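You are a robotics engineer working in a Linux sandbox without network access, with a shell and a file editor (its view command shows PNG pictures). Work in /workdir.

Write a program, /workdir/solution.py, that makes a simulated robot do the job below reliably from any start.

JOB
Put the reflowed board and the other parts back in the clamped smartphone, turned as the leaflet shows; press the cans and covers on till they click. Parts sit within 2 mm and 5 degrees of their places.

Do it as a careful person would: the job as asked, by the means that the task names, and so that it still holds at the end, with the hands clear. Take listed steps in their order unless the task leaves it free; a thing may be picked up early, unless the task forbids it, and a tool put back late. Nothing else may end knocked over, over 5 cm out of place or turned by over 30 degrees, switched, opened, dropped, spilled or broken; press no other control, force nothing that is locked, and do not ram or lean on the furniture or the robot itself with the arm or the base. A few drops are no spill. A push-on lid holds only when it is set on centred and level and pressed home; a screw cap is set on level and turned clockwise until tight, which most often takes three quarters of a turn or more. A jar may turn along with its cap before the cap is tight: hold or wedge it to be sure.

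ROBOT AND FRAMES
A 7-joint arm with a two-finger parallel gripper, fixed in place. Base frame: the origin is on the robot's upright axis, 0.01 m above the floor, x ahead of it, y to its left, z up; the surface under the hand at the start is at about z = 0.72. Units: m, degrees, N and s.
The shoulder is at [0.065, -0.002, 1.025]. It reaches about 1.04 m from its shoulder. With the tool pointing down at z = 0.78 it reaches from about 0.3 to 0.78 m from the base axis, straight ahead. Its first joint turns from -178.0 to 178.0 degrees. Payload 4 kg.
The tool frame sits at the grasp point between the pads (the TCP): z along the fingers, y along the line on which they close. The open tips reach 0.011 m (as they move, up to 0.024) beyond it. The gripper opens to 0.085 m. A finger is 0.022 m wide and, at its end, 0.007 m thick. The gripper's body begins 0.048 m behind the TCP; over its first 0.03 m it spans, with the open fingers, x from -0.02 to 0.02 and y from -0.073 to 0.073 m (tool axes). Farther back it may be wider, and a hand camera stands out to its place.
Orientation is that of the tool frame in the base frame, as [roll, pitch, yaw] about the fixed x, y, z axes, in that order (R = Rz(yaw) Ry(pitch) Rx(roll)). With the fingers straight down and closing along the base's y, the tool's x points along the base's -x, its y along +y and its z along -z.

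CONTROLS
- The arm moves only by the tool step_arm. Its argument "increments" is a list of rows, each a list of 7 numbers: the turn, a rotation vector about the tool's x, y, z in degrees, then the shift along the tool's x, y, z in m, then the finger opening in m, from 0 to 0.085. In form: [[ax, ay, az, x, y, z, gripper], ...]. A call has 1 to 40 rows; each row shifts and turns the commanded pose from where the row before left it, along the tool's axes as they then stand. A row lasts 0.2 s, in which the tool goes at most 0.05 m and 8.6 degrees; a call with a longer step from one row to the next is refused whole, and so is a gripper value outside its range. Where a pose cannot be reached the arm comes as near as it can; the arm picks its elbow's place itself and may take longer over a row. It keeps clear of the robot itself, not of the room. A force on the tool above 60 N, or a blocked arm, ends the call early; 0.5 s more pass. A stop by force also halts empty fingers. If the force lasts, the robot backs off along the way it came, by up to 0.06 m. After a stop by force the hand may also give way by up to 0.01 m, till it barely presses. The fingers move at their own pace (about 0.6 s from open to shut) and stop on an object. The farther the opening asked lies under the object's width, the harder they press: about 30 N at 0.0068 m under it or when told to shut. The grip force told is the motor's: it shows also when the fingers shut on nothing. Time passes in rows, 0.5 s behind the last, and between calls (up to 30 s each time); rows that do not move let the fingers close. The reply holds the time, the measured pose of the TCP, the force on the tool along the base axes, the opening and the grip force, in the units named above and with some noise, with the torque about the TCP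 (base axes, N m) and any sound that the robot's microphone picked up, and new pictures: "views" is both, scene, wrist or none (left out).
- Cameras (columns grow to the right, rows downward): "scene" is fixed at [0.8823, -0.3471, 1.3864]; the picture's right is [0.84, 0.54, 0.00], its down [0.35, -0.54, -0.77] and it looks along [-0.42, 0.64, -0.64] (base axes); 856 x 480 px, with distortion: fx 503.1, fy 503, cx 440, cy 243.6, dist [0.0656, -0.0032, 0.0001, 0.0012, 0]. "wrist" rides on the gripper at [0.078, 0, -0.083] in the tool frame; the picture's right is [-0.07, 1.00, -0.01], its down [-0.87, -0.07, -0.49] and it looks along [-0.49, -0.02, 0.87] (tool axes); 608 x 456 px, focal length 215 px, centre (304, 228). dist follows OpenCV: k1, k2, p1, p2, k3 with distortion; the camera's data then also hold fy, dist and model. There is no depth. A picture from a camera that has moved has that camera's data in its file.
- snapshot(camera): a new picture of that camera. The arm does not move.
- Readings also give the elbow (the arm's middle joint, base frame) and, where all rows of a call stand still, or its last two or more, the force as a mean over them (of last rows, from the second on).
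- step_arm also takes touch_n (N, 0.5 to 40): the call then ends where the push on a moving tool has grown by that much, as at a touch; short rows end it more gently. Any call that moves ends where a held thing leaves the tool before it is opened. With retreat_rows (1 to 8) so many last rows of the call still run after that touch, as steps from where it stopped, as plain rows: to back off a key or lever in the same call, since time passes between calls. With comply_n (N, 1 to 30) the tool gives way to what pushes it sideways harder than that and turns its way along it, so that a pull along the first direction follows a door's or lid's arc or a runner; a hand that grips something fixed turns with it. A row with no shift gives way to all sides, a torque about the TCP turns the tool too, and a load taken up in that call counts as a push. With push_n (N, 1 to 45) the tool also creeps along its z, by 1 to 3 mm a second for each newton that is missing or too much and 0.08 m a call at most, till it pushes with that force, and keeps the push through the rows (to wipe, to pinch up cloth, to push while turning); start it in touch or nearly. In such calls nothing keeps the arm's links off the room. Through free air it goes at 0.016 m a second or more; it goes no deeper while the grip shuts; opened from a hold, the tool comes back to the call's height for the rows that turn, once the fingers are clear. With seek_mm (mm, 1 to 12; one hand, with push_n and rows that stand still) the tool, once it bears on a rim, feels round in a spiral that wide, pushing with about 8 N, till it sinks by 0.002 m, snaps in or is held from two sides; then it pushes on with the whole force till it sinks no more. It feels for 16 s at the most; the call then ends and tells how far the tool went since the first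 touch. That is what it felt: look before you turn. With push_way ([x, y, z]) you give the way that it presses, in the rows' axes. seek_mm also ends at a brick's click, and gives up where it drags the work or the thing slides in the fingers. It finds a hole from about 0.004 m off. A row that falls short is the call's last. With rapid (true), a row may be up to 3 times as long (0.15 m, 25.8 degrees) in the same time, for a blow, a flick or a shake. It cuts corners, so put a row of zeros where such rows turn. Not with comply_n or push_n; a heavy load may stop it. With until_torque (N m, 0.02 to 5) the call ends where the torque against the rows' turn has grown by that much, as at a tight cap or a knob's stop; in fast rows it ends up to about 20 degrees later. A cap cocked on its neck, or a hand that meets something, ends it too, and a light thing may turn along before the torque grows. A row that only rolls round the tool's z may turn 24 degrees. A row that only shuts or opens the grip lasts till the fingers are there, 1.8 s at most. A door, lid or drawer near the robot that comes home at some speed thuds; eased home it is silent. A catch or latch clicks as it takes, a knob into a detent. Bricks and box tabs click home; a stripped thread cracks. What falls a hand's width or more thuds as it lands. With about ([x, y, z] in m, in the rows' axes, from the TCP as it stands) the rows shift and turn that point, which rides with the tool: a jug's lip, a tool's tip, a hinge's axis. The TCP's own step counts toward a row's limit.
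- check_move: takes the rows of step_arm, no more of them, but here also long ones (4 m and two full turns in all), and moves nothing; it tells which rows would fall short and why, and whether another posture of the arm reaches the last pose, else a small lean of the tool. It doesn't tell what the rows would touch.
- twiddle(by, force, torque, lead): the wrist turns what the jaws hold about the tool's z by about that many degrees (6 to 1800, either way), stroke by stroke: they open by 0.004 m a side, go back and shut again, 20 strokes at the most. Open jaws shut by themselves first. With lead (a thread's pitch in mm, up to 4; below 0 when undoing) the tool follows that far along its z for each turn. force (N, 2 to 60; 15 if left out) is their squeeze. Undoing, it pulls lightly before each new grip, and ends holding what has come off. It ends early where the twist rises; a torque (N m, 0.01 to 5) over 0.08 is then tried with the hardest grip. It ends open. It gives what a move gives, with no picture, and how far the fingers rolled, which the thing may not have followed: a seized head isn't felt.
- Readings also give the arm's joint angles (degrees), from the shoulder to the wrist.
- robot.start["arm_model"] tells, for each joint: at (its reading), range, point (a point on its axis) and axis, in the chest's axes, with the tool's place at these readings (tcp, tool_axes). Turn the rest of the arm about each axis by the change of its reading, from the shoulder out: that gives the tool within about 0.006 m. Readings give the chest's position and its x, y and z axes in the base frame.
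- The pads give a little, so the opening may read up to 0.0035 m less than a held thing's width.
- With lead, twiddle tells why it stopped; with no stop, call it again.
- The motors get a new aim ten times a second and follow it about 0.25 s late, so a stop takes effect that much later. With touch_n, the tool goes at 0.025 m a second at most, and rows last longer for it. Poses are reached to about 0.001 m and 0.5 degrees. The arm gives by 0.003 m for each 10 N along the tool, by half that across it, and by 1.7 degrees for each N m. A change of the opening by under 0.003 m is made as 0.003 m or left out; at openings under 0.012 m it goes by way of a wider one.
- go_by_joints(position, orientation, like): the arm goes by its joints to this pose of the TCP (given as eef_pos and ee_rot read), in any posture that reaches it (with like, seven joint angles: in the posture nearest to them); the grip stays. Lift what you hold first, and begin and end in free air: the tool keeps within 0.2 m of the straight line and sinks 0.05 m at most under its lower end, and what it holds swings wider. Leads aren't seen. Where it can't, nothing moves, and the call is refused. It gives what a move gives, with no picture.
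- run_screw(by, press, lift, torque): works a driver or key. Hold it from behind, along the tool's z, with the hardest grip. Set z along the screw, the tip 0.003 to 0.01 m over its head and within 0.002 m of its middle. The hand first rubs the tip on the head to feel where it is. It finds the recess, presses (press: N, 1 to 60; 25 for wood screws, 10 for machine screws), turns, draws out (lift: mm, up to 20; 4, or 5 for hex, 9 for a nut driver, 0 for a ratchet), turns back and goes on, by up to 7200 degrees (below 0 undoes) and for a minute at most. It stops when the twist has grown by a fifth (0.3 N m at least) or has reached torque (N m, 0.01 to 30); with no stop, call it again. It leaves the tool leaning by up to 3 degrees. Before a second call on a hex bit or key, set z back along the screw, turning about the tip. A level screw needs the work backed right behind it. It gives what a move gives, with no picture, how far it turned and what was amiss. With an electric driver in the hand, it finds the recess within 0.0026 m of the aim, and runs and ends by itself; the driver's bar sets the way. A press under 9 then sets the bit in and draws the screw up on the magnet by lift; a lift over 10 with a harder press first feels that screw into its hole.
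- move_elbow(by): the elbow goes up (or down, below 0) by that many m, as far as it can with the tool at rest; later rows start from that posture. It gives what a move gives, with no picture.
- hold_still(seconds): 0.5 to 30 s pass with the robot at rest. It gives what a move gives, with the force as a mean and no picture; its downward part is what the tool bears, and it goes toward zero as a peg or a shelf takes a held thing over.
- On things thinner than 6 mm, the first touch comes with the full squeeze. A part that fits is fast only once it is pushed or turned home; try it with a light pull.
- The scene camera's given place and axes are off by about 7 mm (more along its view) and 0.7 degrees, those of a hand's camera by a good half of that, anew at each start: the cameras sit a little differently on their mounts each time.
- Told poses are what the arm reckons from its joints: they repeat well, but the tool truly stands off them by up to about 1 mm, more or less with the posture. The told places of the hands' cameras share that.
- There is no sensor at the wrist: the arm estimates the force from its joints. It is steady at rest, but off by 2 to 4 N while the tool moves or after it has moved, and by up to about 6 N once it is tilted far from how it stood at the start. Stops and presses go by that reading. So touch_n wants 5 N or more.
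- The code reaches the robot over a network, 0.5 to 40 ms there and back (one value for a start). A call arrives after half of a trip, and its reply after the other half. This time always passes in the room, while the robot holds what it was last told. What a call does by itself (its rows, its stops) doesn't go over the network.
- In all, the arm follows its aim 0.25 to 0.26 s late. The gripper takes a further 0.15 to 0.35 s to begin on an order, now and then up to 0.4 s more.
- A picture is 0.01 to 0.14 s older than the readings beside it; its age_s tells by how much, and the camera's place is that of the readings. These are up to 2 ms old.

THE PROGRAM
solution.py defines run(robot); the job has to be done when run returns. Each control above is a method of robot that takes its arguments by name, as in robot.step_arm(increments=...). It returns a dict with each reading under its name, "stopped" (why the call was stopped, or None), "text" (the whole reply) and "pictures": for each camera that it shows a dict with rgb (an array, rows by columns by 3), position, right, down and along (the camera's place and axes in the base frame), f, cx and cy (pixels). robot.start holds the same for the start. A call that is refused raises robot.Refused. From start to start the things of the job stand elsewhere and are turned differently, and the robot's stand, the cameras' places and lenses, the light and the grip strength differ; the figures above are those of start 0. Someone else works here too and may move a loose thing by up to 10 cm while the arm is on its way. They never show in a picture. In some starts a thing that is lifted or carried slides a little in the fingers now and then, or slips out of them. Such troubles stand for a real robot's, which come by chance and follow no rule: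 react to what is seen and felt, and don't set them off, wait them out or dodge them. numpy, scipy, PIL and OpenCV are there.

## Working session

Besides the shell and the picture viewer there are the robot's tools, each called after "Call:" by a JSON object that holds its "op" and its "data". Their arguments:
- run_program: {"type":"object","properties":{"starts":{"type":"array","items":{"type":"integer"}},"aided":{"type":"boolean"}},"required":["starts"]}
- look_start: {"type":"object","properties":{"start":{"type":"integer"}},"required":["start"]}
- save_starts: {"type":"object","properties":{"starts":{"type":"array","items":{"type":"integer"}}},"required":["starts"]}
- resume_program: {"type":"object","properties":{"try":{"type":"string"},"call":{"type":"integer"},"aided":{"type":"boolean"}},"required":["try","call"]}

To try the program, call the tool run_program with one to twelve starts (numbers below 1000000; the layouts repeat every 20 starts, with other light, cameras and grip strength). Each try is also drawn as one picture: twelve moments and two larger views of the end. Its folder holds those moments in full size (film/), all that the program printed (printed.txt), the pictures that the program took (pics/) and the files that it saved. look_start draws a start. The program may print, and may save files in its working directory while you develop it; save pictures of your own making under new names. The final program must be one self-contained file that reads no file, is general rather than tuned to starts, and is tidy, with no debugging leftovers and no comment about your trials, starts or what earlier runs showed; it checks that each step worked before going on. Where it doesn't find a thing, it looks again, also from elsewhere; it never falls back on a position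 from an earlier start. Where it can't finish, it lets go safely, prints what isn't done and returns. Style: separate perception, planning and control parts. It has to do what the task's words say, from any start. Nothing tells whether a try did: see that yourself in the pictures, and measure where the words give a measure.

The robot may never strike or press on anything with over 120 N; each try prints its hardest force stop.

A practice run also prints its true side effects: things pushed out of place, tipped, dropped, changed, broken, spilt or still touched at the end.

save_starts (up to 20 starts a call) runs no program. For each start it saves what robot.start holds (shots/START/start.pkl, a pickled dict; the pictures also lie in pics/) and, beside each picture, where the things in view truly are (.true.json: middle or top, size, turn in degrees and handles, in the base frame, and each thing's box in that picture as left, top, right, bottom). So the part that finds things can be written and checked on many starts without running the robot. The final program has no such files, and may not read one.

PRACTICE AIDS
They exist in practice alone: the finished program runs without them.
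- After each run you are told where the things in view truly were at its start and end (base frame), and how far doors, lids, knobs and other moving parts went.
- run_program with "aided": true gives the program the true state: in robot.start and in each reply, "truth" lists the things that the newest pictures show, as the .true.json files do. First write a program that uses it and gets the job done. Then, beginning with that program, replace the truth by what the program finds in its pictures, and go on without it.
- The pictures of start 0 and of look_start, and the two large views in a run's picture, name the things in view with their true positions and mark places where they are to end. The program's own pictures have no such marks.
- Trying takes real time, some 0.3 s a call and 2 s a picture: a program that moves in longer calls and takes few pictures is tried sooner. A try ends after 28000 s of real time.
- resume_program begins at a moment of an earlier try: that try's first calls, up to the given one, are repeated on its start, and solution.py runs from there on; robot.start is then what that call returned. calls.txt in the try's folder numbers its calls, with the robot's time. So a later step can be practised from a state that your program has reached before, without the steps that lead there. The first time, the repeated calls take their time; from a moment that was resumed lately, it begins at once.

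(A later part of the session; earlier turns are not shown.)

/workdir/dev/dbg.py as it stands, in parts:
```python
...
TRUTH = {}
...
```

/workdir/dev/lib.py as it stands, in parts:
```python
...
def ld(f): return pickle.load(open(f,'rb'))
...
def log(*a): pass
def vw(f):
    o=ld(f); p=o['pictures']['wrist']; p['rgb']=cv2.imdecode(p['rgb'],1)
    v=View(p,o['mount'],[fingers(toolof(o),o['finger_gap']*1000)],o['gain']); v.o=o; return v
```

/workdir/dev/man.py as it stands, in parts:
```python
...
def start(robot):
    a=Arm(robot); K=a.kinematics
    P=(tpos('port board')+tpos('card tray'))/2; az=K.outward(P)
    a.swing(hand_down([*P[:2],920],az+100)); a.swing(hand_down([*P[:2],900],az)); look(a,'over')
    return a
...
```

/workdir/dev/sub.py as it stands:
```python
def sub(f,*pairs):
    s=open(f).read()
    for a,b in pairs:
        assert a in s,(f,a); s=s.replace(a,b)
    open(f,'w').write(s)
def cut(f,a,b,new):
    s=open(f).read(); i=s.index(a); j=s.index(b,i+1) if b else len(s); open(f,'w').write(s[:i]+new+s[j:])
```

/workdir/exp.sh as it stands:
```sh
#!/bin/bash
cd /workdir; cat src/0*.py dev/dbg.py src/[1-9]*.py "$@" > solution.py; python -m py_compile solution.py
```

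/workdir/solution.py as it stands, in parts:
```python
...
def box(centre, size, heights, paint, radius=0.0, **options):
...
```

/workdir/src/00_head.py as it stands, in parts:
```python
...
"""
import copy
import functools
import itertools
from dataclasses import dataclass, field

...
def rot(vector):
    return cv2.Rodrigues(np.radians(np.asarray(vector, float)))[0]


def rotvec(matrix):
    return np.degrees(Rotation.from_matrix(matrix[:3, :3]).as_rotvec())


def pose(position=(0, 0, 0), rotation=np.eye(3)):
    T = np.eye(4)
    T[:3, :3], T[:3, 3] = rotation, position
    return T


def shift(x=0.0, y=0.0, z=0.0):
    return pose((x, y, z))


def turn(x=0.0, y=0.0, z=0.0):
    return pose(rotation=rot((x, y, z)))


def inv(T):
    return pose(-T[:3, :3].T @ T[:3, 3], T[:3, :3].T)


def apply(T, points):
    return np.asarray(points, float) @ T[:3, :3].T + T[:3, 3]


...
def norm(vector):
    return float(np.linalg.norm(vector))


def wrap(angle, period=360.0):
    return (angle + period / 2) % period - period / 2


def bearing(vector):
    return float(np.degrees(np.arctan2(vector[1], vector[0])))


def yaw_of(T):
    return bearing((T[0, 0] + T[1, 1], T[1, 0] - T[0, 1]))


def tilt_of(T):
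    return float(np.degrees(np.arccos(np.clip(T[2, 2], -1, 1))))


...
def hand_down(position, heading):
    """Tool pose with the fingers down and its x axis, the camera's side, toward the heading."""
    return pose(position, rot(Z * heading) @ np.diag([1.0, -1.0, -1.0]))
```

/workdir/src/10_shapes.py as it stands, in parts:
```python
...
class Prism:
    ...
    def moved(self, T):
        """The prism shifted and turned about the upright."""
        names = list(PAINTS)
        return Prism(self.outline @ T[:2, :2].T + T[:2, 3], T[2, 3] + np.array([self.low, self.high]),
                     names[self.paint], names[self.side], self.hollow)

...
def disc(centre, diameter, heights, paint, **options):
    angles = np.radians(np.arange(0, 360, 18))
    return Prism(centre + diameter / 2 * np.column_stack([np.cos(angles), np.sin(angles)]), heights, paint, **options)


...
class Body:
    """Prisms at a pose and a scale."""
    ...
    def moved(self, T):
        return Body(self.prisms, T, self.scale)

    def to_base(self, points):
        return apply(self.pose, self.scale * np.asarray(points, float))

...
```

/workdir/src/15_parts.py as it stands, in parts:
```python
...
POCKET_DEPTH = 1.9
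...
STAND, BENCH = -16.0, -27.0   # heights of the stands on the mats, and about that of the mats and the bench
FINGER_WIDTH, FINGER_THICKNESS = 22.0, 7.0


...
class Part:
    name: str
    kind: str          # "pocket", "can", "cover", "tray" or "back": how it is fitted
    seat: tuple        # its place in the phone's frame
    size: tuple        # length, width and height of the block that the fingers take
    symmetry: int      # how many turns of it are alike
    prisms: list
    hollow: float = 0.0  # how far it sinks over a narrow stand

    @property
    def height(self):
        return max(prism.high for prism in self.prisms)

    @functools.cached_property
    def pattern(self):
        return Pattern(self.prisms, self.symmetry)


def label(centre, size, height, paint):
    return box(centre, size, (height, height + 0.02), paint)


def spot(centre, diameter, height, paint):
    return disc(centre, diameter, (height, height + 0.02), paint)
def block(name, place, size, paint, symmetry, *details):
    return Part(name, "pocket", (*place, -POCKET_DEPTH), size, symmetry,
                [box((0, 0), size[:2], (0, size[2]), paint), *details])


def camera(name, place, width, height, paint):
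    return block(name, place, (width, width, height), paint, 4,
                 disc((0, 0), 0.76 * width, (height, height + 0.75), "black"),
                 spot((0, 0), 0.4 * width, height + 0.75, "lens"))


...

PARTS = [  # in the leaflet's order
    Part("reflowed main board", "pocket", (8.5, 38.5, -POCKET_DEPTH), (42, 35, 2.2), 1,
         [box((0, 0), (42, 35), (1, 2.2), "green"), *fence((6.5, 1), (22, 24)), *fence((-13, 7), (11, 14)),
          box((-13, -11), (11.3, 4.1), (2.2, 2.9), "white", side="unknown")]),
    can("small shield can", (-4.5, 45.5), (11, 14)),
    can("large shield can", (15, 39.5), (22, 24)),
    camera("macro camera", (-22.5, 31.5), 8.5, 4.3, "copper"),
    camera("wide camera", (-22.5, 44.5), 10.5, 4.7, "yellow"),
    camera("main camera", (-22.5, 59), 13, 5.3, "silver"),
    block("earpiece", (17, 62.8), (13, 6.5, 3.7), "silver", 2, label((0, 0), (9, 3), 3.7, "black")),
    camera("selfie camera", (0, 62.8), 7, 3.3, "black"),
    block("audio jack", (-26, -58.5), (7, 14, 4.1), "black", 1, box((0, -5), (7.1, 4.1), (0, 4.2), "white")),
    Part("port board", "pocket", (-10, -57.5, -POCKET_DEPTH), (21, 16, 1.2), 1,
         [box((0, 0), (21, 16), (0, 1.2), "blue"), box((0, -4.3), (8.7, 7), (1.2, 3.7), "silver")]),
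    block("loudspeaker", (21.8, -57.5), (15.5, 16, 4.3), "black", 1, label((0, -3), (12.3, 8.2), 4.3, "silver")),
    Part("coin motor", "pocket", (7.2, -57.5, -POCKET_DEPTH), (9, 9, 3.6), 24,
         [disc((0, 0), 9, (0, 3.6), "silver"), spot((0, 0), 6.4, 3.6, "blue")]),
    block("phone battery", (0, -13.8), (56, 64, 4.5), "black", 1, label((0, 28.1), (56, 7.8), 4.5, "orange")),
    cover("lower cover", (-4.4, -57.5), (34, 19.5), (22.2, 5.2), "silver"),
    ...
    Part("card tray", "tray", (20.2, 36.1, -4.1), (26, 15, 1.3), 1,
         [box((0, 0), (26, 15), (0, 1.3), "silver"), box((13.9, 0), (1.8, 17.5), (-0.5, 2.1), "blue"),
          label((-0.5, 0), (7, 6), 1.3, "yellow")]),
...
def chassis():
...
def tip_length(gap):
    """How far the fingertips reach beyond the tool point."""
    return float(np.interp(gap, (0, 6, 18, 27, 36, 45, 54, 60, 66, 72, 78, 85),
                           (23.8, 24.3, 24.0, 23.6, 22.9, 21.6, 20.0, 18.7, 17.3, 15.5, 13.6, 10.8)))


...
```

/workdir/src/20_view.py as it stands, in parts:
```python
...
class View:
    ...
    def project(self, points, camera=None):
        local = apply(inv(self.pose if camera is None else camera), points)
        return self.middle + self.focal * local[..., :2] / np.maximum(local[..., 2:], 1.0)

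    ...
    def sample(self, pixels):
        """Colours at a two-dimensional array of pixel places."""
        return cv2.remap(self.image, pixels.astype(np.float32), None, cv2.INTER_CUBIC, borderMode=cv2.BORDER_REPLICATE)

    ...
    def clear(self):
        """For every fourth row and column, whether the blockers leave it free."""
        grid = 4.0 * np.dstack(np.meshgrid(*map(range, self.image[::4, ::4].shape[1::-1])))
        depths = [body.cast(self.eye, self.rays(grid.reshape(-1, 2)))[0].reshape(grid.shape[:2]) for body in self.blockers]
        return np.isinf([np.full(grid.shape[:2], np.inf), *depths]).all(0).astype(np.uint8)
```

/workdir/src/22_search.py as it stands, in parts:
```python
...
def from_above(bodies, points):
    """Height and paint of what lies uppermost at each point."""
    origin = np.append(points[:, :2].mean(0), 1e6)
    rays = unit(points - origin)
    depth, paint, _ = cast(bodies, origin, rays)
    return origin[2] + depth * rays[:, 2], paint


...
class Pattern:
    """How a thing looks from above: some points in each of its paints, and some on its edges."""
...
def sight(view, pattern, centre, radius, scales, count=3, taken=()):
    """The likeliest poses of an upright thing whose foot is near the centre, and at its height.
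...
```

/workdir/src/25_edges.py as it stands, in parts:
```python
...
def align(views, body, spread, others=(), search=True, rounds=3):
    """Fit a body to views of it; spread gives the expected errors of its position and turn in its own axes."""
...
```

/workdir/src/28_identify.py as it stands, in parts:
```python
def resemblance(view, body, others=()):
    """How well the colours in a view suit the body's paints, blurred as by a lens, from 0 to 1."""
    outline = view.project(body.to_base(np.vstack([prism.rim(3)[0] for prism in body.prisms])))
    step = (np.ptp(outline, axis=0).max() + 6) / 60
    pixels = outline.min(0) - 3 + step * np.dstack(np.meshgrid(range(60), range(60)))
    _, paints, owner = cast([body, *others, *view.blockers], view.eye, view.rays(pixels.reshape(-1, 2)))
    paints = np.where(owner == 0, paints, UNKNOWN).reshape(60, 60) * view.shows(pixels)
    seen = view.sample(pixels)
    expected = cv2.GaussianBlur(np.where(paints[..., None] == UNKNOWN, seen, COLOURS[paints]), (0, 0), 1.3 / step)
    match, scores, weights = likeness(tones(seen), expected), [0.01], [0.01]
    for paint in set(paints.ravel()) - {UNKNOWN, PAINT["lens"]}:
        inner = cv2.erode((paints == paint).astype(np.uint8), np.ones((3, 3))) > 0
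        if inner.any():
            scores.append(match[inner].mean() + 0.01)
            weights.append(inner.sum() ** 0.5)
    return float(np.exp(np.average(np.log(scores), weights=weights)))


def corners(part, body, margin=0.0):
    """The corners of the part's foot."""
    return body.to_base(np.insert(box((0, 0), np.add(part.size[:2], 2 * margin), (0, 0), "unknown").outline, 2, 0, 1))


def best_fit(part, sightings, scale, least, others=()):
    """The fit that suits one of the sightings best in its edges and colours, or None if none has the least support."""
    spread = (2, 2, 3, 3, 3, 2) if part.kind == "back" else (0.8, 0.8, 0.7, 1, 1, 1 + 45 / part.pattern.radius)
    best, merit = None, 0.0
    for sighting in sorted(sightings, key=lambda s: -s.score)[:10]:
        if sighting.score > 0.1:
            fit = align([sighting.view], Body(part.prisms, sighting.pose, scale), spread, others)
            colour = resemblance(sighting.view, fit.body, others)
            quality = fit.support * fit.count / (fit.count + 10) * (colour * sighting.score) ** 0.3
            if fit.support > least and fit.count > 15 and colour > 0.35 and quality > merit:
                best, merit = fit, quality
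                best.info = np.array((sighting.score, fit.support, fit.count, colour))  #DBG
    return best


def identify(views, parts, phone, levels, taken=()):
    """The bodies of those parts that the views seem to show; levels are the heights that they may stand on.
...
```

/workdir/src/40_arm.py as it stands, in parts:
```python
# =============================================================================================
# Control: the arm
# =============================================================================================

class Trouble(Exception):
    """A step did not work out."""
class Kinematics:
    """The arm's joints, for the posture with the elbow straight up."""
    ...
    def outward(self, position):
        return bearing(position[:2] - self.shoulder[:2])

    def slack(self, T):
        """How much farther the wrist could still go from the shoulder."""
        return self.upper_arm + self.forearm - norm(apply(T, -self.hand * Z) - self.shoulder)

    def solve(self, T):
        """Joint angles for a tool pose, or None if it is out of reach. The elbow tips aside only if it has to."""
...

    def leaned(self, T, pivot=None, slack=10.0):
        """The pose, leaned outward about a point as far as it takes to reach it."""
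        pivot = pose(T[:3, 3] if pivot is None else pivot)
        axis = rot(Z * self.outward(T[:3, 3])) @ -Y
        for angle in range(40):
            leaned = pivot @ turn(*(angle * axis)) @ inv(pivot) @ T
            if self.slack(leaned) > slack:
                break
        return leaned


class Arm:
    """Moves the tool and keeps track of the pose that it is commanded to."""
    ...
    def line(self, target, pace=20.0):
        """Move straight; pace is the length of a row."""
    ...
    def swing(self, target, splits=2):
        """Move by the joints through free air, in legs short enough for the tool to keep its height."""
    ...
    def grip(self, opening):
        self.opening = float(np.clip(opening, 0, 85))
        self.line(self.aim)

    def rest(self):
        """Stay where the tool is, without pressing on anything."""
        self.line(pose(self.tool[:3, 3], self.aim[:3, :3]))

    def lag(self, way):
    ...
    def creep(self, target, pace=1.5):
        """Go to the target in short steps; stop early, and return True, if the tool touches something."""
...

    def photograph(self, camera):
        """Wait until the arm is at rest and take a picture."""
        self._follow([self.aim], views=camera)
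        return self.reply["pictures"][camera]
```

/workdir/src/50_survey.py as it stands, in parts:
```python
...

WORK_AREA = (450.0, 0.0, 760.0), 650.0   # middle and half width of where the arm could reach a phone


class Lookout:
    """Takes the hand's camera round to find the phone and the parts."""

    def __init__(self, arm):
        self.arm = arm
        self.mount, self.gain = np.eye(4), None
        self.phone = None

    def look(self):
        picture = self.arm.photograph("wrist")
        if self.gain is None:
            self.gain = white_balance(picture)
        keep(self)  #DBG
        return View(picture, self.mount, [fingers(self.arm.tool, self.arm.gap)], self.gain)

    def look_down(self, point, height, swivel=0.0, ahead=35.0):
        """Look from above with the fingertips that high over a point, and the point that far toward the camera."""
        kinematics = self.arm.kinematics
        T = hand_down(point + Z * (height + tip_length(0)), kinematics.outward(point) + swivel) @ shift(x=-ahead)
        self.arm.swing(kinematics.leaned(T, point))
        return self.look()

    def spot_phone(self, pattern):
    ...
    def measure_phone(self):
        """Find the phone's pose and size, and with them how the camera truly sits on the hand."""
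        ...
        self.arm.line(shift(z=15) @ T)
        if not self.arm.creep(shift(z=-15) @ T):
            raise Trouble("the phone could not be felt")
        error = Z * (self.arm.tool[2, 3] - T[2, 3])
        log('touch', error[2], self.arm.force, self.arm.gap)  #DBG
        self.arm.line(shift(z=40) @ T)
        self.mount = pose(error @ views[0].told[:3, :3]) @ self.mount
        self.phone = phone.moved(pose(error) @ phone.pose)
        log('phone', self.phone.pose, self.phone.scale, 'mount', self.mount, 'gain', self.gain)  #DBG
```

View /workdir/tmp/sc_c.png

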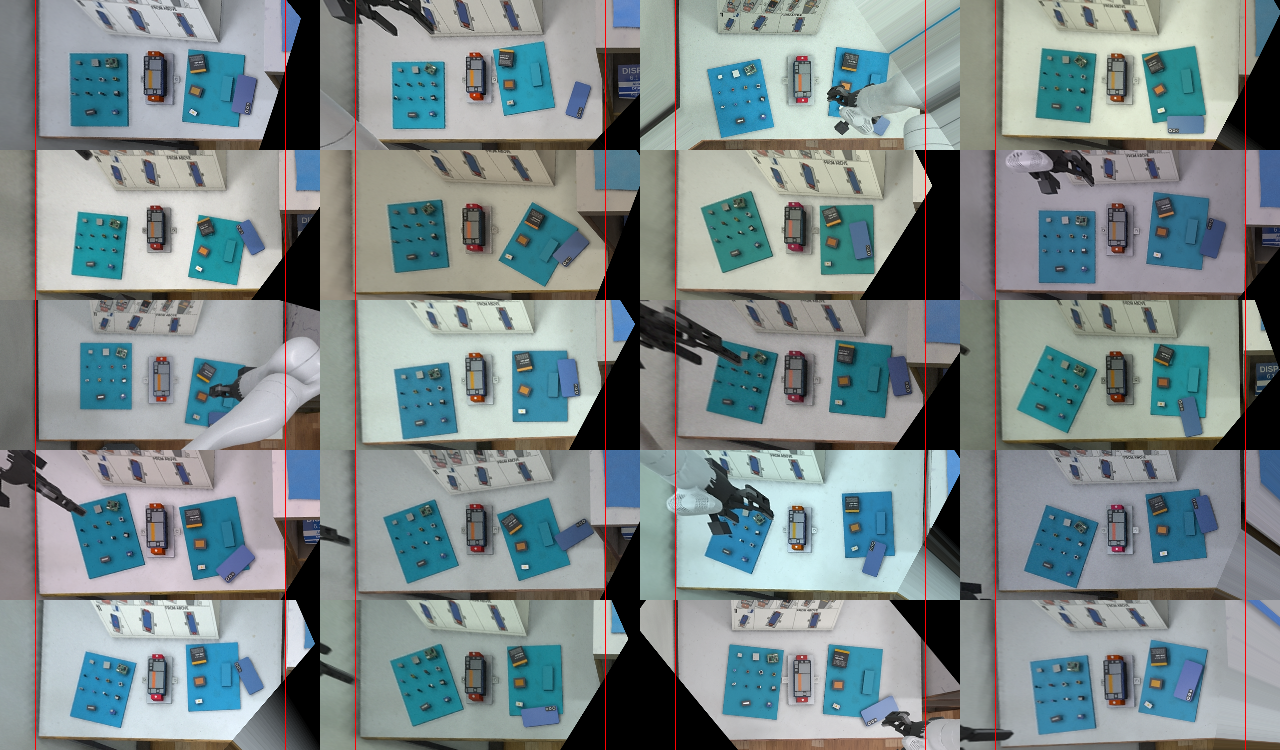

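```bash
cd /workdir && export OMP_NUM_THREADS=1
cat > tmp/e.py <<'E'
exec(open('dev/sub.py').read())
sub('src/00_head.py',('import copy\n','import collections\n'),('from dataclasses import dataclass, field','from dataclasses import dataclass, replace'))
sub('src/28_identify.py',('''def best_fit(''','''def right_way_round(view, tray):
    """The tray turned so that its cap, a thin blue line in a picture, is at the bluer end."""
    cap = np.dstack(np.meshgrid((CAP_X, CAP_X + 0.5), np.linspace(-8, 8, 12), CAP_TOP - 0.5))
    return max((tray, tray.moved(tray.pose @ turn(z=180))),
               key=lambda body: view.sample(view.project(body.to_base(cap))).mean((0, 1)) @ (0.5, -1.5, 1))


def best_fit('''),('''            colour = resemblance(sighting.view, fit.body, others)
''','''            if part.kind == "tray":
                fit.body = right_way_round(sighting.view, fit.body)
            colour = resemblance(sighting.view, fit.body, others)
'''),('def resemblance','''# =============================================================================================
# Perception: telling the parts apart
# =============================================================================================

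def resemblance'''))
sub('src/15_parts.py',('FINGER_WIDTH, FINGER_THICKNESS = 22.0, 7.0\n','''CAP_X, CAP_WIDTH, CAP_TOP = 13.9, 17.5, 2.1   # the card tray's outer cap
FINGER_WIDTH = 22.0
'''),('box((13.9, 0), (1.8, 17.5), (-0.5, 2.1), "blue")','box((CAP_X, 0), (1.8, CAP_WIDTH), (-0.5, CAP_TOP), "blue")'),
('''    @functools.cached_property
    def pattern(self):
        return Pattern(self.prisms, self.symmetry)
''','''    @functools.cached_property
    def pattern(self):
        return Pattern(self.prisms, self.symmetry)

    def seat_in(self, phone):
        return phone.pose @ pose(phone.scale * np.array(self.seat))

    def like_poses(self, T):
        return [T @ turn(z=360 * i / self.symmetry) for i in range(self.symmetry)]
'''))
sub('src/40_arm.py',('''    def rest(self):
        """Stay where the tool is, without pressing on anything."""
        self.line(pose(self.tool[:3, 3], self.aim[:3, :3]))
''','''    def holds(self, width):
        return abs(self.gap - width) < 1.8 and self.squeeze > 4

    def rest(self, lift=0.0):
        """Stay where the tool is, or just above, without pressing on anything."""
        self.line(pose(self.tool[:3, 3] + lift * Z, self.aim[:3, :3]))
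'''),('''    def photograph(''','''    def push(self, way, force, reach=30.0, pace=2.5):
        """Push ever harder until something clicks or the force is reached; return whether it clicked."""
        clicks, idle = self.clicks, self.force
        for _ in range(int(reach / pace)):
            self.line(pose(pace * way) @ self.aim)
            if self.clicks > clicks or (idle - self.force) @ way > force:
                break
        return self.clicks > clicks

    def photograph('''))
sub('src/50_survey.py',('''reach a phone

''','''reach a phone
FREE_SPACE = (-485, -900), (485, 225)    # in the phone's frame: over the bench and short of the leaflet
HAND_OUTLINE = (100, 25, -90), (100, -25, -90), (0, 75, -60), (0, -75, -60), (-50, 0, -150)
TRAVEL_HEIGHT = 18.0                     # of the fingertips over the phone


def intrusion(phone, tool):
    """How far, and which way, the hand sticks out of the free space."""
    points = apply(inv(phone.pose) @ tool, HAND_OUTLINE)[:, :2]
    beyond = points - np.clip(points, *FREE_SPACE)
    return phone.pose[:3, :2] @ (beyond.max(0, initial=0) + beyond.min(0, initial=0))


def raised(phone, tool, gap=0.0, height=TRAVEL_HEIGHT):
    """The tool's pose moved up or down until the fingertips are that high over the phone."""
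    return shift(z=phone.pose[2, 3] + height + tip_length(gap) - tool[2, 3]) @ tool

'''),('''        self.phone = None

    def look(self):
''','''        self.phone = None   # grows by the parts that are fitted
        self.places = {}    # the body of each loose part, where it was last seen

    def look(self):
'''),('''    def look_down(self, point, height, swivel=0.0, ahead=35.0):
        """Look from above with the fingertips that high over a point, and the point that far toward the camera."""
        kinematics = self.arm.kinematics
        T = hand_down(point + Z * (height + tip_length(0)), kinematics.outward(point) + swivel) @ shift(x=-ahead)
        self.arm.swing(kinematics.leaned(T, point))
        return self.look()
''','''    def look_from(self, tool):
        """Look from this pose, or from as near to it as the room and the arm's reach allow."""
        if self.phone:
            tool = pose(-intrusion(self.phone, tool)) @ tool
        self.arm.swing(self.arm.kinematics.leaned(tool))
        return self.look()

    def look_down(self, point, height, swivel=0.0, ahead=35.0):
        """Look from above with the fingertips that high over a point, and the point that far toward the camera."""
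        heading = self.arm.kinematics.outward(point) + swivel
        return self.look_from(hand_down(point + Z * (height + tip_length(0)), heading) @ shift(x=-ahead))

    def look_near(self, point, height=10.0, ahead=35.0):
        """Look down on a place of the bench, with the fingers out of the way."""
        self.arm.grip(85)
        return self.look_down(np.append(point[:2], self.phone.pose[2, 3]), height, 0, ahead)
'''))
sub('src/40_arm.py',('''    def leaned(self, T, pivot=None, slack=10.0):
        """The pose, leaned outward about a point as far as it takes to reach it."""
        pivot = pose(T[:3, 3] if pivot is None else pivot)
''','''    def leaned(self, T, slack=5.0):
        """The pose, leaned outward as far as it takes to reach it."""
'''),('leaned = pivot @ turn(*(angle * axis)) @ inv(pivot) @ T','leaned = pose(T[:3, 3], rot(angle * axis) @ T[:3, :3])'),
('''        self.opening = float(np.clip(opening, 0, 85))
        self.line(self.aim)
''','''        before, self.opening = self.opening, float(np.clip(opening, 0, 85))
        if self.opening != before:
            self.line(self.aim)
'''))
s=open('src/50_survey.py').read().rstrip()+'''

    def survey(self):
        """Look over the bench on both sides of the phone and note where the parts seem to be."""
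        stations = (-150, 50), (-280, 50), (-280, -120), (-150, -120), (180, -130), (330, -140), (340, 20), (180, 40)
        views = [self.look_near(apply(self.phone.pose, (x, y, 0)), 65, 25) for x, y in stations]
        self.places = identify(views, PARTS, self.phone, [STAND])
        log('survey misses', [p.name for p in PARTS if p not in self.places])  #DBG

    def candidates(self, part):
        """Where a part may be: where it was last seen, and then what a widening search of the bench suggests."""
        origin = self.places.get(part, self.phone).pose[:3, 3]
        if part in self.places:
            yield self.places[part]
        large = part.pattern.radius > 40
        grid = [apply(self.phone.pose, (x, y, 0)) for x in range(-385, 386, 110) for y in range(-190, 90, 90)]
        taken = [corners(other, body, 3) for other, body in self.places.items() if other is not part]
        for station in [origin] + sorted(grid, key=lambda point: norm(point - origin)):
            view = self.look_near(station, 80 if large else 15)
            yield from identify([view], [part], self.phone, [BENCH, STAND, 0], taken).values()

    def recognise(self, part, guess):
        """Look closely at a guessed place; return the part's body if it is there."""
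        view = self.look_near(guess.pose[:3, 3], max(5, part.pattern.radius - 45), min(70, 90 - 0.7 * part.pattern.radius))
        sightings = sight(view, part.pattern, guess.pose[:3, 3], 15, [guess.scale], 2)
        fit = best_fit(part, sightings, guess.scale, 0.6)
        log('recognise', part.name, fit and fit.info, fit and off_truth(part, fit.body))  #DBG
        return fit and fit.body

    def find(self, part):
        for guess in self.candidates(part):
            body = self.recognise(part, guess)
            if body:
                self.places[part] = body
                return body
        raise Trouble("it is nowhere to be seen")

    def measure(self, part, body, tool):
        """A loose part's pose from two looks, the second of them from this pose of the tool."""
        views = [self.look_from(tool @ shift(x=-60)), self.look_from(tool)]
        tilt, yaw = 2.5 if part.kind == "back" else 0.3, 30 / part.pattern.radius
        body = align(views[:1], body, (0.8, 0.8, 1, tilt, tilt, yaw)).body
        fit = align(views, body, (0.4, 0.4, 2, tilt, tilt, yaw / 2))
        log('measure', fit.support, fit.count, off_truth(part, fit.body), 'level', (fit.body.pose[2, 3] - self.phone.pose[2, 3]) / body.scale + part.hollow)  #DBG
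        if fit.support < 0.5:
            raise Trouble("it is no longer where it was")
        self.places[part] = fit.body
        return fit.body

    def measure_held(self, part, held):
        """Look at the part in the fingers and the phone below; return the part's pose in the tool's frame."""
        view, tool = self.look(), self.arm.tool
        spread = np.abs(np.array([(0.4, 0.25, 1.5), (0.5, 1.5, 0.7)]) @ held[:3, :3]).ravel()
        fit = align([view], Body(part.prisms, tool @ held, self.phone.scale), spread, [self.phone])
        log('held', fit.support, fit.count, (inv(tool) @ fit.body.pose)[:3, 3] - held[:3, 3], rotvec(inv(tool) @ fit.body.pose @ inv(held)))  #DBG
        self.refit_phone([view], fit.body)
        return inv(tool) @ fit.body.pose if fit.support > 0.5 else held

    def refit_phone(self, views, other):
        """The arm's own errors differ with its posture, so the phone is measured anew beside each part."""
        fit = align(views, self.phone, (0.3, 0.3, 0, 0, 0, 0.1), [other], search=False)
        log('  phone', fit.support, fit.count, inv(self.phone.pose) @ fit.body.pose)  #DBG
        if fit.support > 0.5 and fit.count > 100:
            self.phone = fit.body

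    def inspect(self, part):
        """Look at a part that lies on its seat; return its pose relative to the seat."""
        T = raised(self.phone, hand_down(part.seat_in(self.phone)[:3, 3], bearing(self.arm.aim[:3, 0])), height=14)
        views = [self.look_from(T), self.look_from(T @ shift(x=-60))]
        body = self.places[part]
        self.refit_phone(views, body)
        angle = 60 / part.pattern.radius
        body = align(views[1:], body, (1.2, 1.2, 0.5, 0.3, 0.3, angle), [self.phone]).body
        fit = align(views, body, (0.3, 0.3, 1, angle / 2, angle / 2, angle / 3), [self.phone])
        colour = max(resemblance(view, fit.body, [self.phone]) for view in views)
        offset = min(part.like_poses(inv(part.seat_in(self.phone)) @ fit.body.pose), key=lambda T: abs(yaw_of(T)))
        log('inspect', fit.support, fit.count, colour, offset, 'true', true_seat(part))  #DBG
        if fit.support < 0.45 or colour < 0.3:
            raise Trouble("it is not to be seen on its seat")
        self.places[part] = fit.body
        return offset

    def note_fitted(self, part):
        """From now on the part belongs to the phone."""
        local = inv(self.phone.pose) @ self.places.pop(part).pose
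        local = pose((*local[:2, 3] / self.phone.scale, part.seat[2]), rot(Z * yaw_of(local)))
        self.phone = replace(self.phone, prisms=self.phone.prisms + [prism.moved(local) for prism in part.prisms])


'''
open('src/50_survey.py','w').write(s)
E
python tmp/e.py
cat > src/60_grasp.py <<'E'
# =============================================================================================
# Planning: how to hold a part
# =============================================================================================

GRIP_DEPTH = {"pocket": 4.4, "can": 4.2, "cover": 4.2, "tray": 5.0, "back": 5.2}   # of the tips under its top
LEAST_DEPTH = 2.8                                                                 # the tips are bevelled
REST_HEIGHT = {"pocket": 2.4, "can": 1.5, "cover": 1.3, "tray": 0.0, "back": 1.0}  # where it is let go at the lowest
RELEASE = 3.0                                                                     # how far the fingers open for that


@dataclass
class Grasp:
    body: Body          # the part, in that one of its like turns to which the hold refers
    hold: np.ndarray    # the tool's pose in the part's frame
    width: float
    depth: float
    cost: float

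    @property
    def tool(self):
        return self.body.pose @ self.hold


def fingertips(tool, gap, travel=0.0, margin=0.6):
    """Points on the undersides of the bevelled fingertips, swept as they open by the travel."""
    knots = np.array([0, 2.4, 5, 7]) + (-margin, -margin, margin + travel / 2, margin + travel / 2)
    x, y, side = map(np.ravel, np.meshgrid(np.linspace(-1, 1, 17) * (FINGER_WIDTH / 2 + margin),
                                           np.linspace(knots[0], knots[-1], 14), (-1, 1)))
    return apply(tool, np.column_stack([x, side * (gap / 2 + y), tip_length(gap) - np.interp(y, knots, (2.5, 0, 0, 2))]))


def overlap(points, bodies):
    """How far the points have to rise to lie above the bodies."""
    return float(np.max(from_above(bodies, points)[0] - points[:, 2]))


def release_height(part, tool, width, phone):
    """How far above this pose of the tool the fingers can let go without touching the phone."""
    return max(overlap(fingertips(tool, width, RELEASE), [phone]) + 0.5, REST_HEIGHT[part.kind])


def holds(part, body, leans):
    """The ways to take a part by two opposite sides, with the hand leaning about the line of the grip."""
    size, depth = body.scale * np.array(part.size), GRIP_DEPTH[part.kind]
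    for quarter, lean in itertools.product(range(4), leans):
        length, width, top = size[quarter % 2], size[1 - quarter % 2], size[2]
        offsets = np.array([0, -0.5, 0.5, -1, 1]) * (45 if part.kind == "back" else 7)
        if part.kind == "tray":
            width, top = body.scale * CAP_WIDTH, body.scale * CAP_TOP
            offsets = [] if quarter % 2 else [(body.scale * CAP_X + 6.5) * (1 - quarter)]
        for offset in offsets if width < 78 else []:
            middle = np.clip(offset, *np.multiply((-1, 1), max(0, length - FINGER_WIDTH) / 2))
            hold = (hand_down(Z * (top - depth), 90 * quarter) @ shift(x=middle) @ turn(y=lean)
                    @ shift(x=offset - middle, z=-tip_length(width)))
            yield Grasp(body, hold, width, depth, 0.8 * abs(offset / offsets[-1]) + 0.15 * abs(lean) + 0.02 * width)


def grasps(part, body, phone, others, kinematics):
    """The holds that leave room for the hand both where the part lies and at its seat."""
    far = min(kinematics.slack(raised(phone, hand_down(b.pose[:3, 3], 0))) - margin for b, margin in ((body, 30), (phone, 70))) < 0
    near = [phone] + [other for other in others if norm(other.pose[:3, 3] - body.pose[:3, 3]) < 130]
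    level = (body.pose[2, 3] - phone.pose[2, 3]) / phone.scale
    ground = -np.inf if abs(level - STAND) < 5 else body.pose[2, 3]
    for grasp in holds(part, body, range(-15, 16, 3) if far else [0]):
        there = part.seat_in(phone) @ grasp.hold
        drop = release_height(part, there, grasp.width, phone)
        for T in part.like_poses(body.pose):
            here = T @ grasp.hold
            tips = fingertips(here, grasp.width, 6)
            loss = max(0.0, overlap(tips, near) + 0.5, ground - tips[:, 2].min() + 0.3)
            twist = sum(wrap(bearing(tool[:3, 0]) - kinematics.outward(tool[:3, 3])) ** 2 for tool in (here, there))
            if grasp.depth - loss > LEAST_DEPTH and not intrusion(phone, here).any():
                yield Grasp(body.moved(T), shift(z=loss) @ grasp.hold, grasp.width, grasp.depth - loss,
                            grasp.cost + drop + 3 * loss + twist / 300 ** 2)


def choose_grasp(part, body, phone, others, kinematics, failed):
    """The best grasp that the arm reaches, if possible away from the tool's poses that have failed."""
    def cost(grasp):
        return grasp.cost + 5 * sum(norm(T[:3, 3] - grasp.tool[:3, 3]) < 15 and abs(T[:3, 1] @ grasp.tool[:3, 1]) > 0.8
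                                    for T in failed)

    for grasp in sorted(grasps(part, body, phone, others, kinematics), key=cost):
        poses = [raised(phone, T) for T in (grasp.tool, part.seat_in(phone) @ grasp.hold)]
        if all(kinematics.slack(T) > 5 and kinematics.solve(T) is not None for T in poses):
            return grasp
    return None


def pressing_pose(point, phone, kinematics, heading):
    """The tool's pose with its shut fingers on a point, clear of the phone and turned little from a heading."""
    def cost(T):
        return max(overlap(fingertips(T, 0), [phone]), -1.5) + abs(wrap(bearing(T[:3, 0]) - heading)) / 600

    poses = [kinematics.leaned(hand_down(point, yaw_of(phone.pose) + 90 * quarter), 10) @ shift(z=-tip_length(0))
             for quarter in range(4)]
    return min((T for T in poses if kinematics.solve(T) is not None), key=cost, default=poses[0])


E
cat > src/70_job.py <<'E'
# =============================================================================================
# Planning: the job
# =============================================================================================

ATTEMPTS = 3
SQUEEZE = 2.5        # how far under a part's width the fingers are told to close
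SNAP_FORCE = 52.0    # more than any catch takes
TRAY_FORCE = 15.0


class Job:
    def __init__(self, robot):
        self.arm = Arm(robot)
        self.lookout = Lookout(self.arm)
        self.failed = []   # poses of the tool at which a grasp did not work

    @property
    def phone(self):
        return self.lookout.phone

    def rise(self):
        T = raised(self.phone, self.arm.aim, self.arm.opening)
        if T[2, 3] > self.arm.aim[2, 3]:
            self.arm.line(T, pace=10)

    def take(self, part, body):
        """Pick a part up; return the grasp and the part's pose in the tool's frame."""
        arm, lookout = self.arm, self.lookout
        others = [place for other, place in lookout.places.items() if other is not part]
        grasp = choose_grasp(part, body, self.phone, others, arm.kinematics, self.failed)
        if grasp is None:
            raise Trouble("the fingers cannot get at it")
        log('grasp', grasp.hold[:3, 3], round(bearing(grasp.hold[:3, 0])), 'lean', 180 - tilt_of(grasp.hold), 'depth', grasp.depth, 'cost', grasp.cost)  #DBG
        grasp.body = lookout.measure(part, grasp.body, raised(self.phone, grasp.tool, 85))

        T, opening = grasp.tool, grasp.width + 6
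        arm.swing(raised(self.phone, T, 85))
        arm.grip(opening)
        arm.line(shift(z=max(grasp.depth + 1, raised(self.phone, T, opening, STAND + 3)[2, 3] - T[2, 3])) @ T, pace=10)
        if arm.creep(T, pace=2.5):
            arm.rest(tip_length(grasp.width) - tip_length(opening))
            log('touched early', arm.tool[2, 3] - T[2, 3], arm.force)  #DBG
        if grasp.depth - (arm.tool[2, 3] - T[2, 3]) < LEAST_DEPTH:
            self.failed.append(T)
            raise Trouble("something is in the way of the fingers")
        held = inv(arm.tool) @ grasp.body.pose
        held[1, 3] = inv(grasp.hold)[1, 3]   # the fingers centre it
        arm.grip(grasp.width - SQUEEZE)
        log('gripped', inv(T) @ arm.tool, arm.gap - grasp.width, arm.squeeze)  #DBG
        if not arm.holds(grasp.width):
            self.failed.append(T)
            raise Trouble("the fingers did not get hold of it")
        arm.line(shift(z=6) @ arm.aim, pace=3)
        self.rise()
        return grasp, held

    def check_hold(self, part, grasp):
        if not self.arm.holds(grasp.width):
            spot = self.arm.tool[:3, 3] if self.arm.lost_at is None else self.arm.lost_at
            self.lookout.places[part] = grasp.body.moved(pose(np.append(spot[:2], grasp.body.pose[2, 3])))
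            raise Trouble("it slipped out of the fingers")

    def carry(self, part, grasp, held, target):
        """Bring the held part over a pose; return its pose in the tool's frame as it is seen there."""
        self.check_hold(part, grasp)
        self.arm.swing(raised(self.phone, target @ grasp.hold, grasp.width))
        self.arm.line(raised(self.phone, target @ grasp.hold, grasp.width, 10), pace=5)
        self.check_hold(part, grasp)
        return self.lookout.measure_held(part, held)

    def let_go(self, width):
        """Open just enough to release, and wider once the fingers are clear."""
        self.arm.grip(width + RELEASE)
        log('opened', self.arm.gap - width, self.arm.squeeze, self.arm.force)  #DBG
        if self.arm.gap < width + 1.5:
            self.arm.grip(width + 2 * RELEASE)
        self.arm.line(shift(z=6) @ self.arm.aim, pace=3)
        self.rise()
        self.arm.grip(85)

    def set_down(self, part, grasp, held):
        """Lower the part as far as the fingers can go, and let it settle on its seat."""
        arm = self.arm
        held = self.carry(part, grasp, held, part.seat_in(self.phone))
        seat = part.seat_in(self.phone)
        T = seat @ grasp.hold
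        T = pose(seat[:3, 3] - (T @ held)[:3, 3]) @ T
        T = shift(z=release_height(part, T, grasp.width, self.phone)) @ T
        arm.swing(shift(z=arm.aim[2, 3] - T[2, 3]) @ T)
        if arm.creep(T, pace=2.5):
            log('touched', arm.force)  #DBG
            arm.rest()
        log('release', inv(seat) @ arm.tool @ held, arm.gap - grasp.width, arm.squeeze)  #DBG
        self.lookout.places[part] = grasp.body.moved(seat)
        self.let_go(grasp.width)

    def press(self, part):
        """Press a can or cover on until it clicks."""
        arm = self.arm
        top = part.seat_in(self.phone)[:3, 3] + Z * part.size[2] * self.phone.scale
        T = pressing_pose(top, self.phone, arm.kinematics, bearing(arm.aim[:3, 0]))
        arm.swing(raised(self.phone, T))
        arm.grip(0)
        arm.line(shift(z=4) @ T, pace=5)
        clicked = arm.push(-Z, SNAP_FORCE)
        log('press', clicked, arm.force, inv(T) @ arm.tool)  #DBG
        self.rise()
        arm.grip(85)
        if not clicked:
            raise Trouble("it did not click")

    def slide_in(self, part, grasp, held):
        """Feed the tray into its slot as far as the fingers allow, and push it home with their side."""
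        arm, scale = self.arm, self.phone.scale
        mouth = scale * part.size[0]
        held = self.carry(part, grasp, held, part.seat_in(self.phone) @ shift(x=mouth + 3))
        seat = part.seat_in(self.phone)
        home = seat @ grasp.hold
        home = pose(seat[:3, 3] - (home @ held)[:3, 3]) @ home

        def out(x, y=0.0, z=0.0):
            return pose(seat[:3, :3] @ (x, y, z)) @ home

        for y, z in ((0, 0), (0, 1), (0, -1), (1, 0), (-1, 0), (0, 2), (0, -2)):
            arm.line(out(mouth + 3, y, z), pace=5)
            blocked = arm.creep(out(mouth - 6, y, z))
            log('feed', y, z, blocked, inv(seat) @ arm.tool @ held, arm.force @ seat[:3, :3])  #DBG
            self.check_hold(part, grasp)
            if not blocked:
                break
        else:
            arm.line(out(mouth + 3), pace=5)
            raise Trouble("it does not go into its slot")
        blocked = arm.creep(out(6, y, z), pace=3)
        log('fed', blocked, inv(seat) @ arm.tool @ held, arm.force @ seat[:3, :3])  #DBG
        arm.grip(grasp.width + 2 * RELEASE)
        arm.line(pose(9 * seat[:3, 0]) @ arm.aim, pace=5)
        arm.grip(0)
        clicked = arm.push(-seat[:3, 0], TRAY_FORCE, 45)
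        proud = (inv(seat) @ arm.tool)[0, 3] - FINGER_WIDTH / 2 - scale * (CAP_X + 0.9)
        log('pushed', clicked, proud, arm.force @ seat[:3, :3])  #DBG
        arm.line(pose(arm.tool[:3, 3] + 6 * seat[:3, 0], arm.aim[:3, :3]), pace=5)
        self.lookout.places[part] = grasp.body.moved(seat)
        self.rise()
        arm.grip(85)

    def install(self, part):
        log('=====', part.name, time.process_time())  #DBG
        self.arm.lost_at = None
        grasp, held = self.take(part, self.lookout.find(part))
        (self.slide_in if part.kind == "tray" else self.set_down)(part, grasp, held)
        for again in (False, True) if part.kind in ("can", "cover", "back") else (False,):
            try:
                if again:
                    self.press(part)
                self.lookout.inspect(part)
            except Trouble as trouble:
                log('IGNORED', trouble)
        self.lookout.note_fitted(part)

    def run(self):
        self.lookout.measure_phone()
        self.lookout.survey()
        for part in PARTS:
            for _ in range(ATTEMPTS):
                try:
                    self.install(part)
                    break
                except Trouble as trouble:
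                    print(f"{part.name}: {trouble}")
                    log('TROUBLE', trouble)  #DBG
                    self.let_go(self.arm.gap)
        self.arm.swing(self.arm.kinematics.leaned(raised(self.phone, self.arm.aim, height=120)))


def run(robot):
    Job(robot).run()
E
cat >> dev/dbg.py <<'E'
def true_pose(name):
    t=TRUTH.get(name)
    return t and (np.append(1000*np.array(t['centre'][:2]),1000*t['foot_top_z'][0]),t['yaw'],t.get('tilt'))
def off_truth(part,body):
    t=true_pose(part.name)
    return t and np.r_[body.pose[:3,3]-t[0],wrap(yaw_of(body.pose)-t[1],360/part.symmetry),tilt_of(body.pose),t[2]].round(1)
PHONE=[]
def true_seat(part):
    t=true_pose(part.name); S=part.seat_in(PHONE[0])
    return t and np.r_[apply(inv(S),t[0]),wrap(t[1]-yaw_of(S),360/part.symmetry),t[2]].round(1)


E
sed -i "s/        log('phone', self.phone.pose, self.phone.scale,/        PHONE[:] = [self.phone]; log('phone', self.phone.pose, self.phone.scale,/" src/50_survey.py
./exp.sh && cat > tmp/g1.py <<'E'
exec(open('/workdir/dev/lib.py').read())
run='022_start33'; views=[vw(f) for f in sorted(glob.glob(f'runs/{run}/[0-9]*.pkl'))[8:16]]; PT,S=views[0].o['phone']
K=Kinematics(ld('shots/13/start.pkl')); L=Lookout(None); L.phone=Body(chassis(),PT,S); L.places=identify(views,PARTS,L.phone,[STAND])
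for p in PARTS:
    t0=time.time(); g=choose_grasp(p,L.places[p],L.phone,[b for o,b in L.places.items() if o is not p],K,[])
    if g: print(p.name,g.hold[:3,3],round(bearing(g.hold[:3,0])),'lean',round(180-tilt_of(g.hold)),round(g.depth,1),'drop',round(release_height(p,p.seat_in(L.phone)@g.hold,g.width,L.phone),1),round(time.time()-t0,1))
    else: print(p.name,'none')
    L.places[p]=L.places[p].moved(p.seat_in(L.phone)); L.note_fitted(p)
E
python tmp/g1.py
```

```text
reflowed main board [ 0.    0.   20.77] 180 lean 0 4.4 drop 4.6 0.1
small shield can [-3.5   0.   21.68] 0 lean 0 4.2 drop 2.8 0.1
large shield can [ 0.    0.   21.27] 0 lean 0 4.2 drop 2.8 0.1
macro camera [ 0.    0.   24.21] 0 lean 0 4.4 drop 2.8 0.2
wide camera [ 0.    0.   24.56] 90 lean 0 4.4 drop 4.3 0.2
main camera [ 0.    7.   25.11] 90 lean 0 4.4 drop 2.4 0.2
earpiece [ 0.    3.5  23.48] 90 lean 0 4.4 drop 3.4 0.1
selfie camera [ 0.    3.5  23.23] 90 lean 0 4.4 drop 4.8 0.2
audio jack [ 0.    0.   24.04] 90 lean 0 4.4 drop 2.7 0.1
port board [ 0.    0.   20.86] 0 lean 0 4.4 drop 5.6 0.1
loudspeaker [ 0.    0.   24.03] 90 lean 0 4.4 drop 2.5 0.1
coin motor [ 0.    0.   23.48] 90 lean 0 4.4 drop 5.6 1.2
phone battery [ 0.    0.   19.54] 90 lean 0 4.4 drop 2.4 0.1
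lower cover [ 0.    0.   22.77] 0 lean 0 4.2 drop 4.3 0.2
board cover [ 0.    0.   21.37] 0 lean 0 4.2 drop 4.3 0.2
card tray [20.64 -0.   21.14] 180 lean 0 5.0 drop 10.6 0.0
back cover [ -0.   -46.77  18.28] 90 lean 6 5.2 drop 1.0 0.6
```

```bash
cd /workdir && export OMP_NUM_THREADS=1 && cat > tmp/e.py <<'E'
exec(open('dev/sub.py').read())
def swap(a,b): return (a+b,b+a)
sub('src/15_parts.py',swap('''    camera("macro camera", (-22.5, 31.5), 8.5, 4.3, "copper"),
''','''    camera("wide camera", (-22.5, 44.5), 10.5, 4.7, "yellow"),
'''),swap('''    block("earpiece", (17, 62.8), (13, 6.5, 3.7), "silver", 2, label((0, 0), (9, 3), 3.7, "black")),
''','''    camera("selfie camera", (0, 62.8), 7, 3.3, "black"),
'''),swap('''    block("loudspeaker", (21.8, -57.5), (15.5, 16, 4.3), "black", 1, label((0, -3), (12.3, 8.2), 4.3, "silver")),
''','''    Part("coin motor", "pocket", (7.2, -57.5, -POCKET_DEPTH), (9, 9, 3.6), 24,
         [disc((0, 0), 9, (0, 3.6), "silver"), spot((0, 0), 6.4, 3.6, "blue")]),
'''),("# in the leaflet's order","# by the leaflet's steps; within a step, in the order that leaves the fingers most room"))
E
python tmp/e.py; python tmp/g1.py | sed -n 4,12p; ./exp.sh
```

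```text
wide camera [ 0.    0.   24.56] 0 lean 0 4.4 drop 2.4 0.2
macro camera [-0.   -7.   24.21] 90 lean 0 4.4 drop 2.8 0.2
main camera [ 0.    7.   25.11] 90 lean 0 4.4 drop 2.4 0.2
selfie camera [ 0.    3.5  23.23] 90 lean 0 4.4 drop 3.8 0.2
earpiece [ 0.    3.5  23.48] 90 lean 0 4.4 drop 4.0 0.1
audio jack [ 0.    0.   24.04] 90 lean 0 4.4 drop 2.7 0.1
port board [ 0.    0.   20.86] 0 lean 0 4.4 drop 5.6 0.1
coin motor [ 0.    0.   23.48] 90 lean 0 4.4 drop 3.2 1.2
loudspeaker [ 0.    0.   24.02] 0 lean 0 4.4 drop 2.5 0.1
```

View /workdir/tmp/leaf4.png

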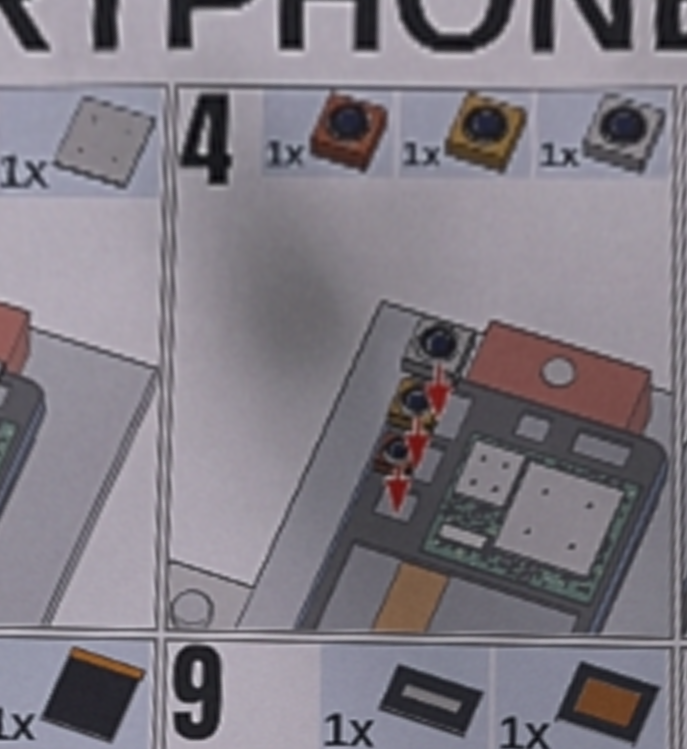

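Call:
{"op": "run_program", "data": {"starts": [22,20], "aided": true}}

```text
start 22: the program ran to its end; ended at 846 s after 663 calls; force stops 0; side effects: none; picture: runs/023_start22/film.png
truly, at the start (base frame, m): reflowed main board middle [0.468, 0.378, 0.752], turned -25.0 degrees; main camera middle [0.437, 0.313, 0.753], turned 131.0 degrees; wide camera middle [0.401, 0.349, 0.753], turned -32.0 degrees; earpiece middle [0.286, 0.371, 0.752], turned -31.0 degrees; audio jack middle [0.365, 0.305, 0.752], turned 47.0 degrees; loudspeaker middle [0.41, 0.269, 0.752], turned -60.0 degrees; port board middle [0.355, 0.222, 0.752], turned 137.0 degrees; phone battery middle [0.741, 0.09, 0.752], turned 118.0 degrees; card tray middle [0.58, -0.003, 0.751], turned -73.0 degrees; large shield can middle [0.421, 0.413, 0.75], turned -33.0 degrees; small shield can middle [0.371, 0.454, 0.75], turned 54.0 degrees; board cover middle [0.656, 0.043, 0.749], turned 117.0 degrees; lower cover middle [0.287, 0.283, 0.749], turned 142.0 degrees; back cover middle [0.617, -0.122, 0.745], turned 10.0 degrees; blue parts board middle [0.358, 0.337, 0.743], turned -39.0 degrees
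truly, at the end (base frame, m): card tray middle [0.607, 0.202, 0.763], turned -51.0 degrees; back cover middle [0.564, 0.196, 0.769], turned -51.0 degrees; blue parts board middle [0.7, 0.003, 0.743], turned -58.0 degrees; blue parts board middle [0.356, 0.335, 0.743], turned -40.0 degrees; leaflet middle [0.696, 0.472, 0.861], turned -52.0 degrees

start 20: the program ran to its end; ended at 791 s after 620 calls; force stops 0; side effects: none; picture: runs/023_start20/film.png
truly, at the start (base frame, m): reflowed main board middle [0.435, 0.513, 0.736], turned -33.0 degrees; main camera middle [0.365, 0.483, 0.738], turned 130.0 degrees; wide camera middle [0.407, 0.455, 0.737], turned -39.0 degrees; macro camera middle [0.288, 0.477, 0.737], turned -34.0 degrees; earpiece middle [0.244, 0.507, 0.736], turned -30.0 degrees; coin motor middle [0.281, 0.554, 0.736], turned 124.0 degrees; audio jack middle [0.33, 0.443, 0.737], turned -140.0 degrees; loudspeaker middle [0.377, 0.407, 0.737], turned 145.0 degrees; port board middle [0.325, 0.357, 0.736], turned -27.0 degrees; phone battery middle [0.697, 0.306, 0.737], turned 150.0 degrees; card tray middle [0.565, 0.169, 0.735], turned 111.0 degrees; large shield can middle [0.383, 0.555, 0.734], turned 147.0 degrees; small shield can middle [0.331, 0.596, 0.734], turned -126.0 degrees; board cover middle [0.624, 0.228, 0.734], turned 122.0 degrees; lower cover middle [0.248, 0.416, 0.734], turned -25.0 degrees; back cover middle [0.764, 0.104, 0.728], turned 131.0 degrees
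truly, at the end (base frame, m): main camera middle [0.559, 0.425, 0.753], turned 141.0 degrees; wide camera middle [0.549, 0.412, 0.752], turned -129.0 degrees; macro camera middle [0.54, 0.402, 0.752], turned -39.0 degrees; selfie camera middle [0.58, 0.413, 0.751], turned -35.0 degrees; earpiece middle [0.594, 0.401, 0.751], turned 141.0 degrees; audio jack middle [0.477, 0.329, 0.752], turned -39.0 degrees; loudspeaker middle [0.518, 0.298, 0.752], turned -39.0 degrees; phone battery middle [0.529, 0.349, 0.752], turned -39.0 degrees; card tray middle [0.58, 0.376, 0.747], turned -39.0 degrees; large shield can middle [0.488, 0.477, 0.721], turned 56.0 degrees; board cover middle [0.571, 0.387, 0.753], turned 143.0 degrees; lower cover middle [0.496, 0.315, 0.753], turned -39.0 degrees; back cover middle [0.764, 0.104, 0.728], turned 131.0 degrees; blue parts board middle [0.683, 0.202, 0.727], turned -44.0 degrees; screen cloth middle [1.091, 0.015, 0.929], its own corners [[1.068, 0.156, 0.929], [0.951, -0.002, 0.929], [1.11, -0.121, 0.929], [1.228, 0.038, 0.929]], 100% lying open; display box middle [1.061, -0.011, 0.677], turned -37.0 degrees
large shield can: it slipped out of the fingers
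large shield can: the fingers cannot get at it
large shield can: the fingers cannot get at it
back cover: the fingers cannot get at it
back cover: the fingers cannot get at it
back cover: the fingers cannot get at it
```

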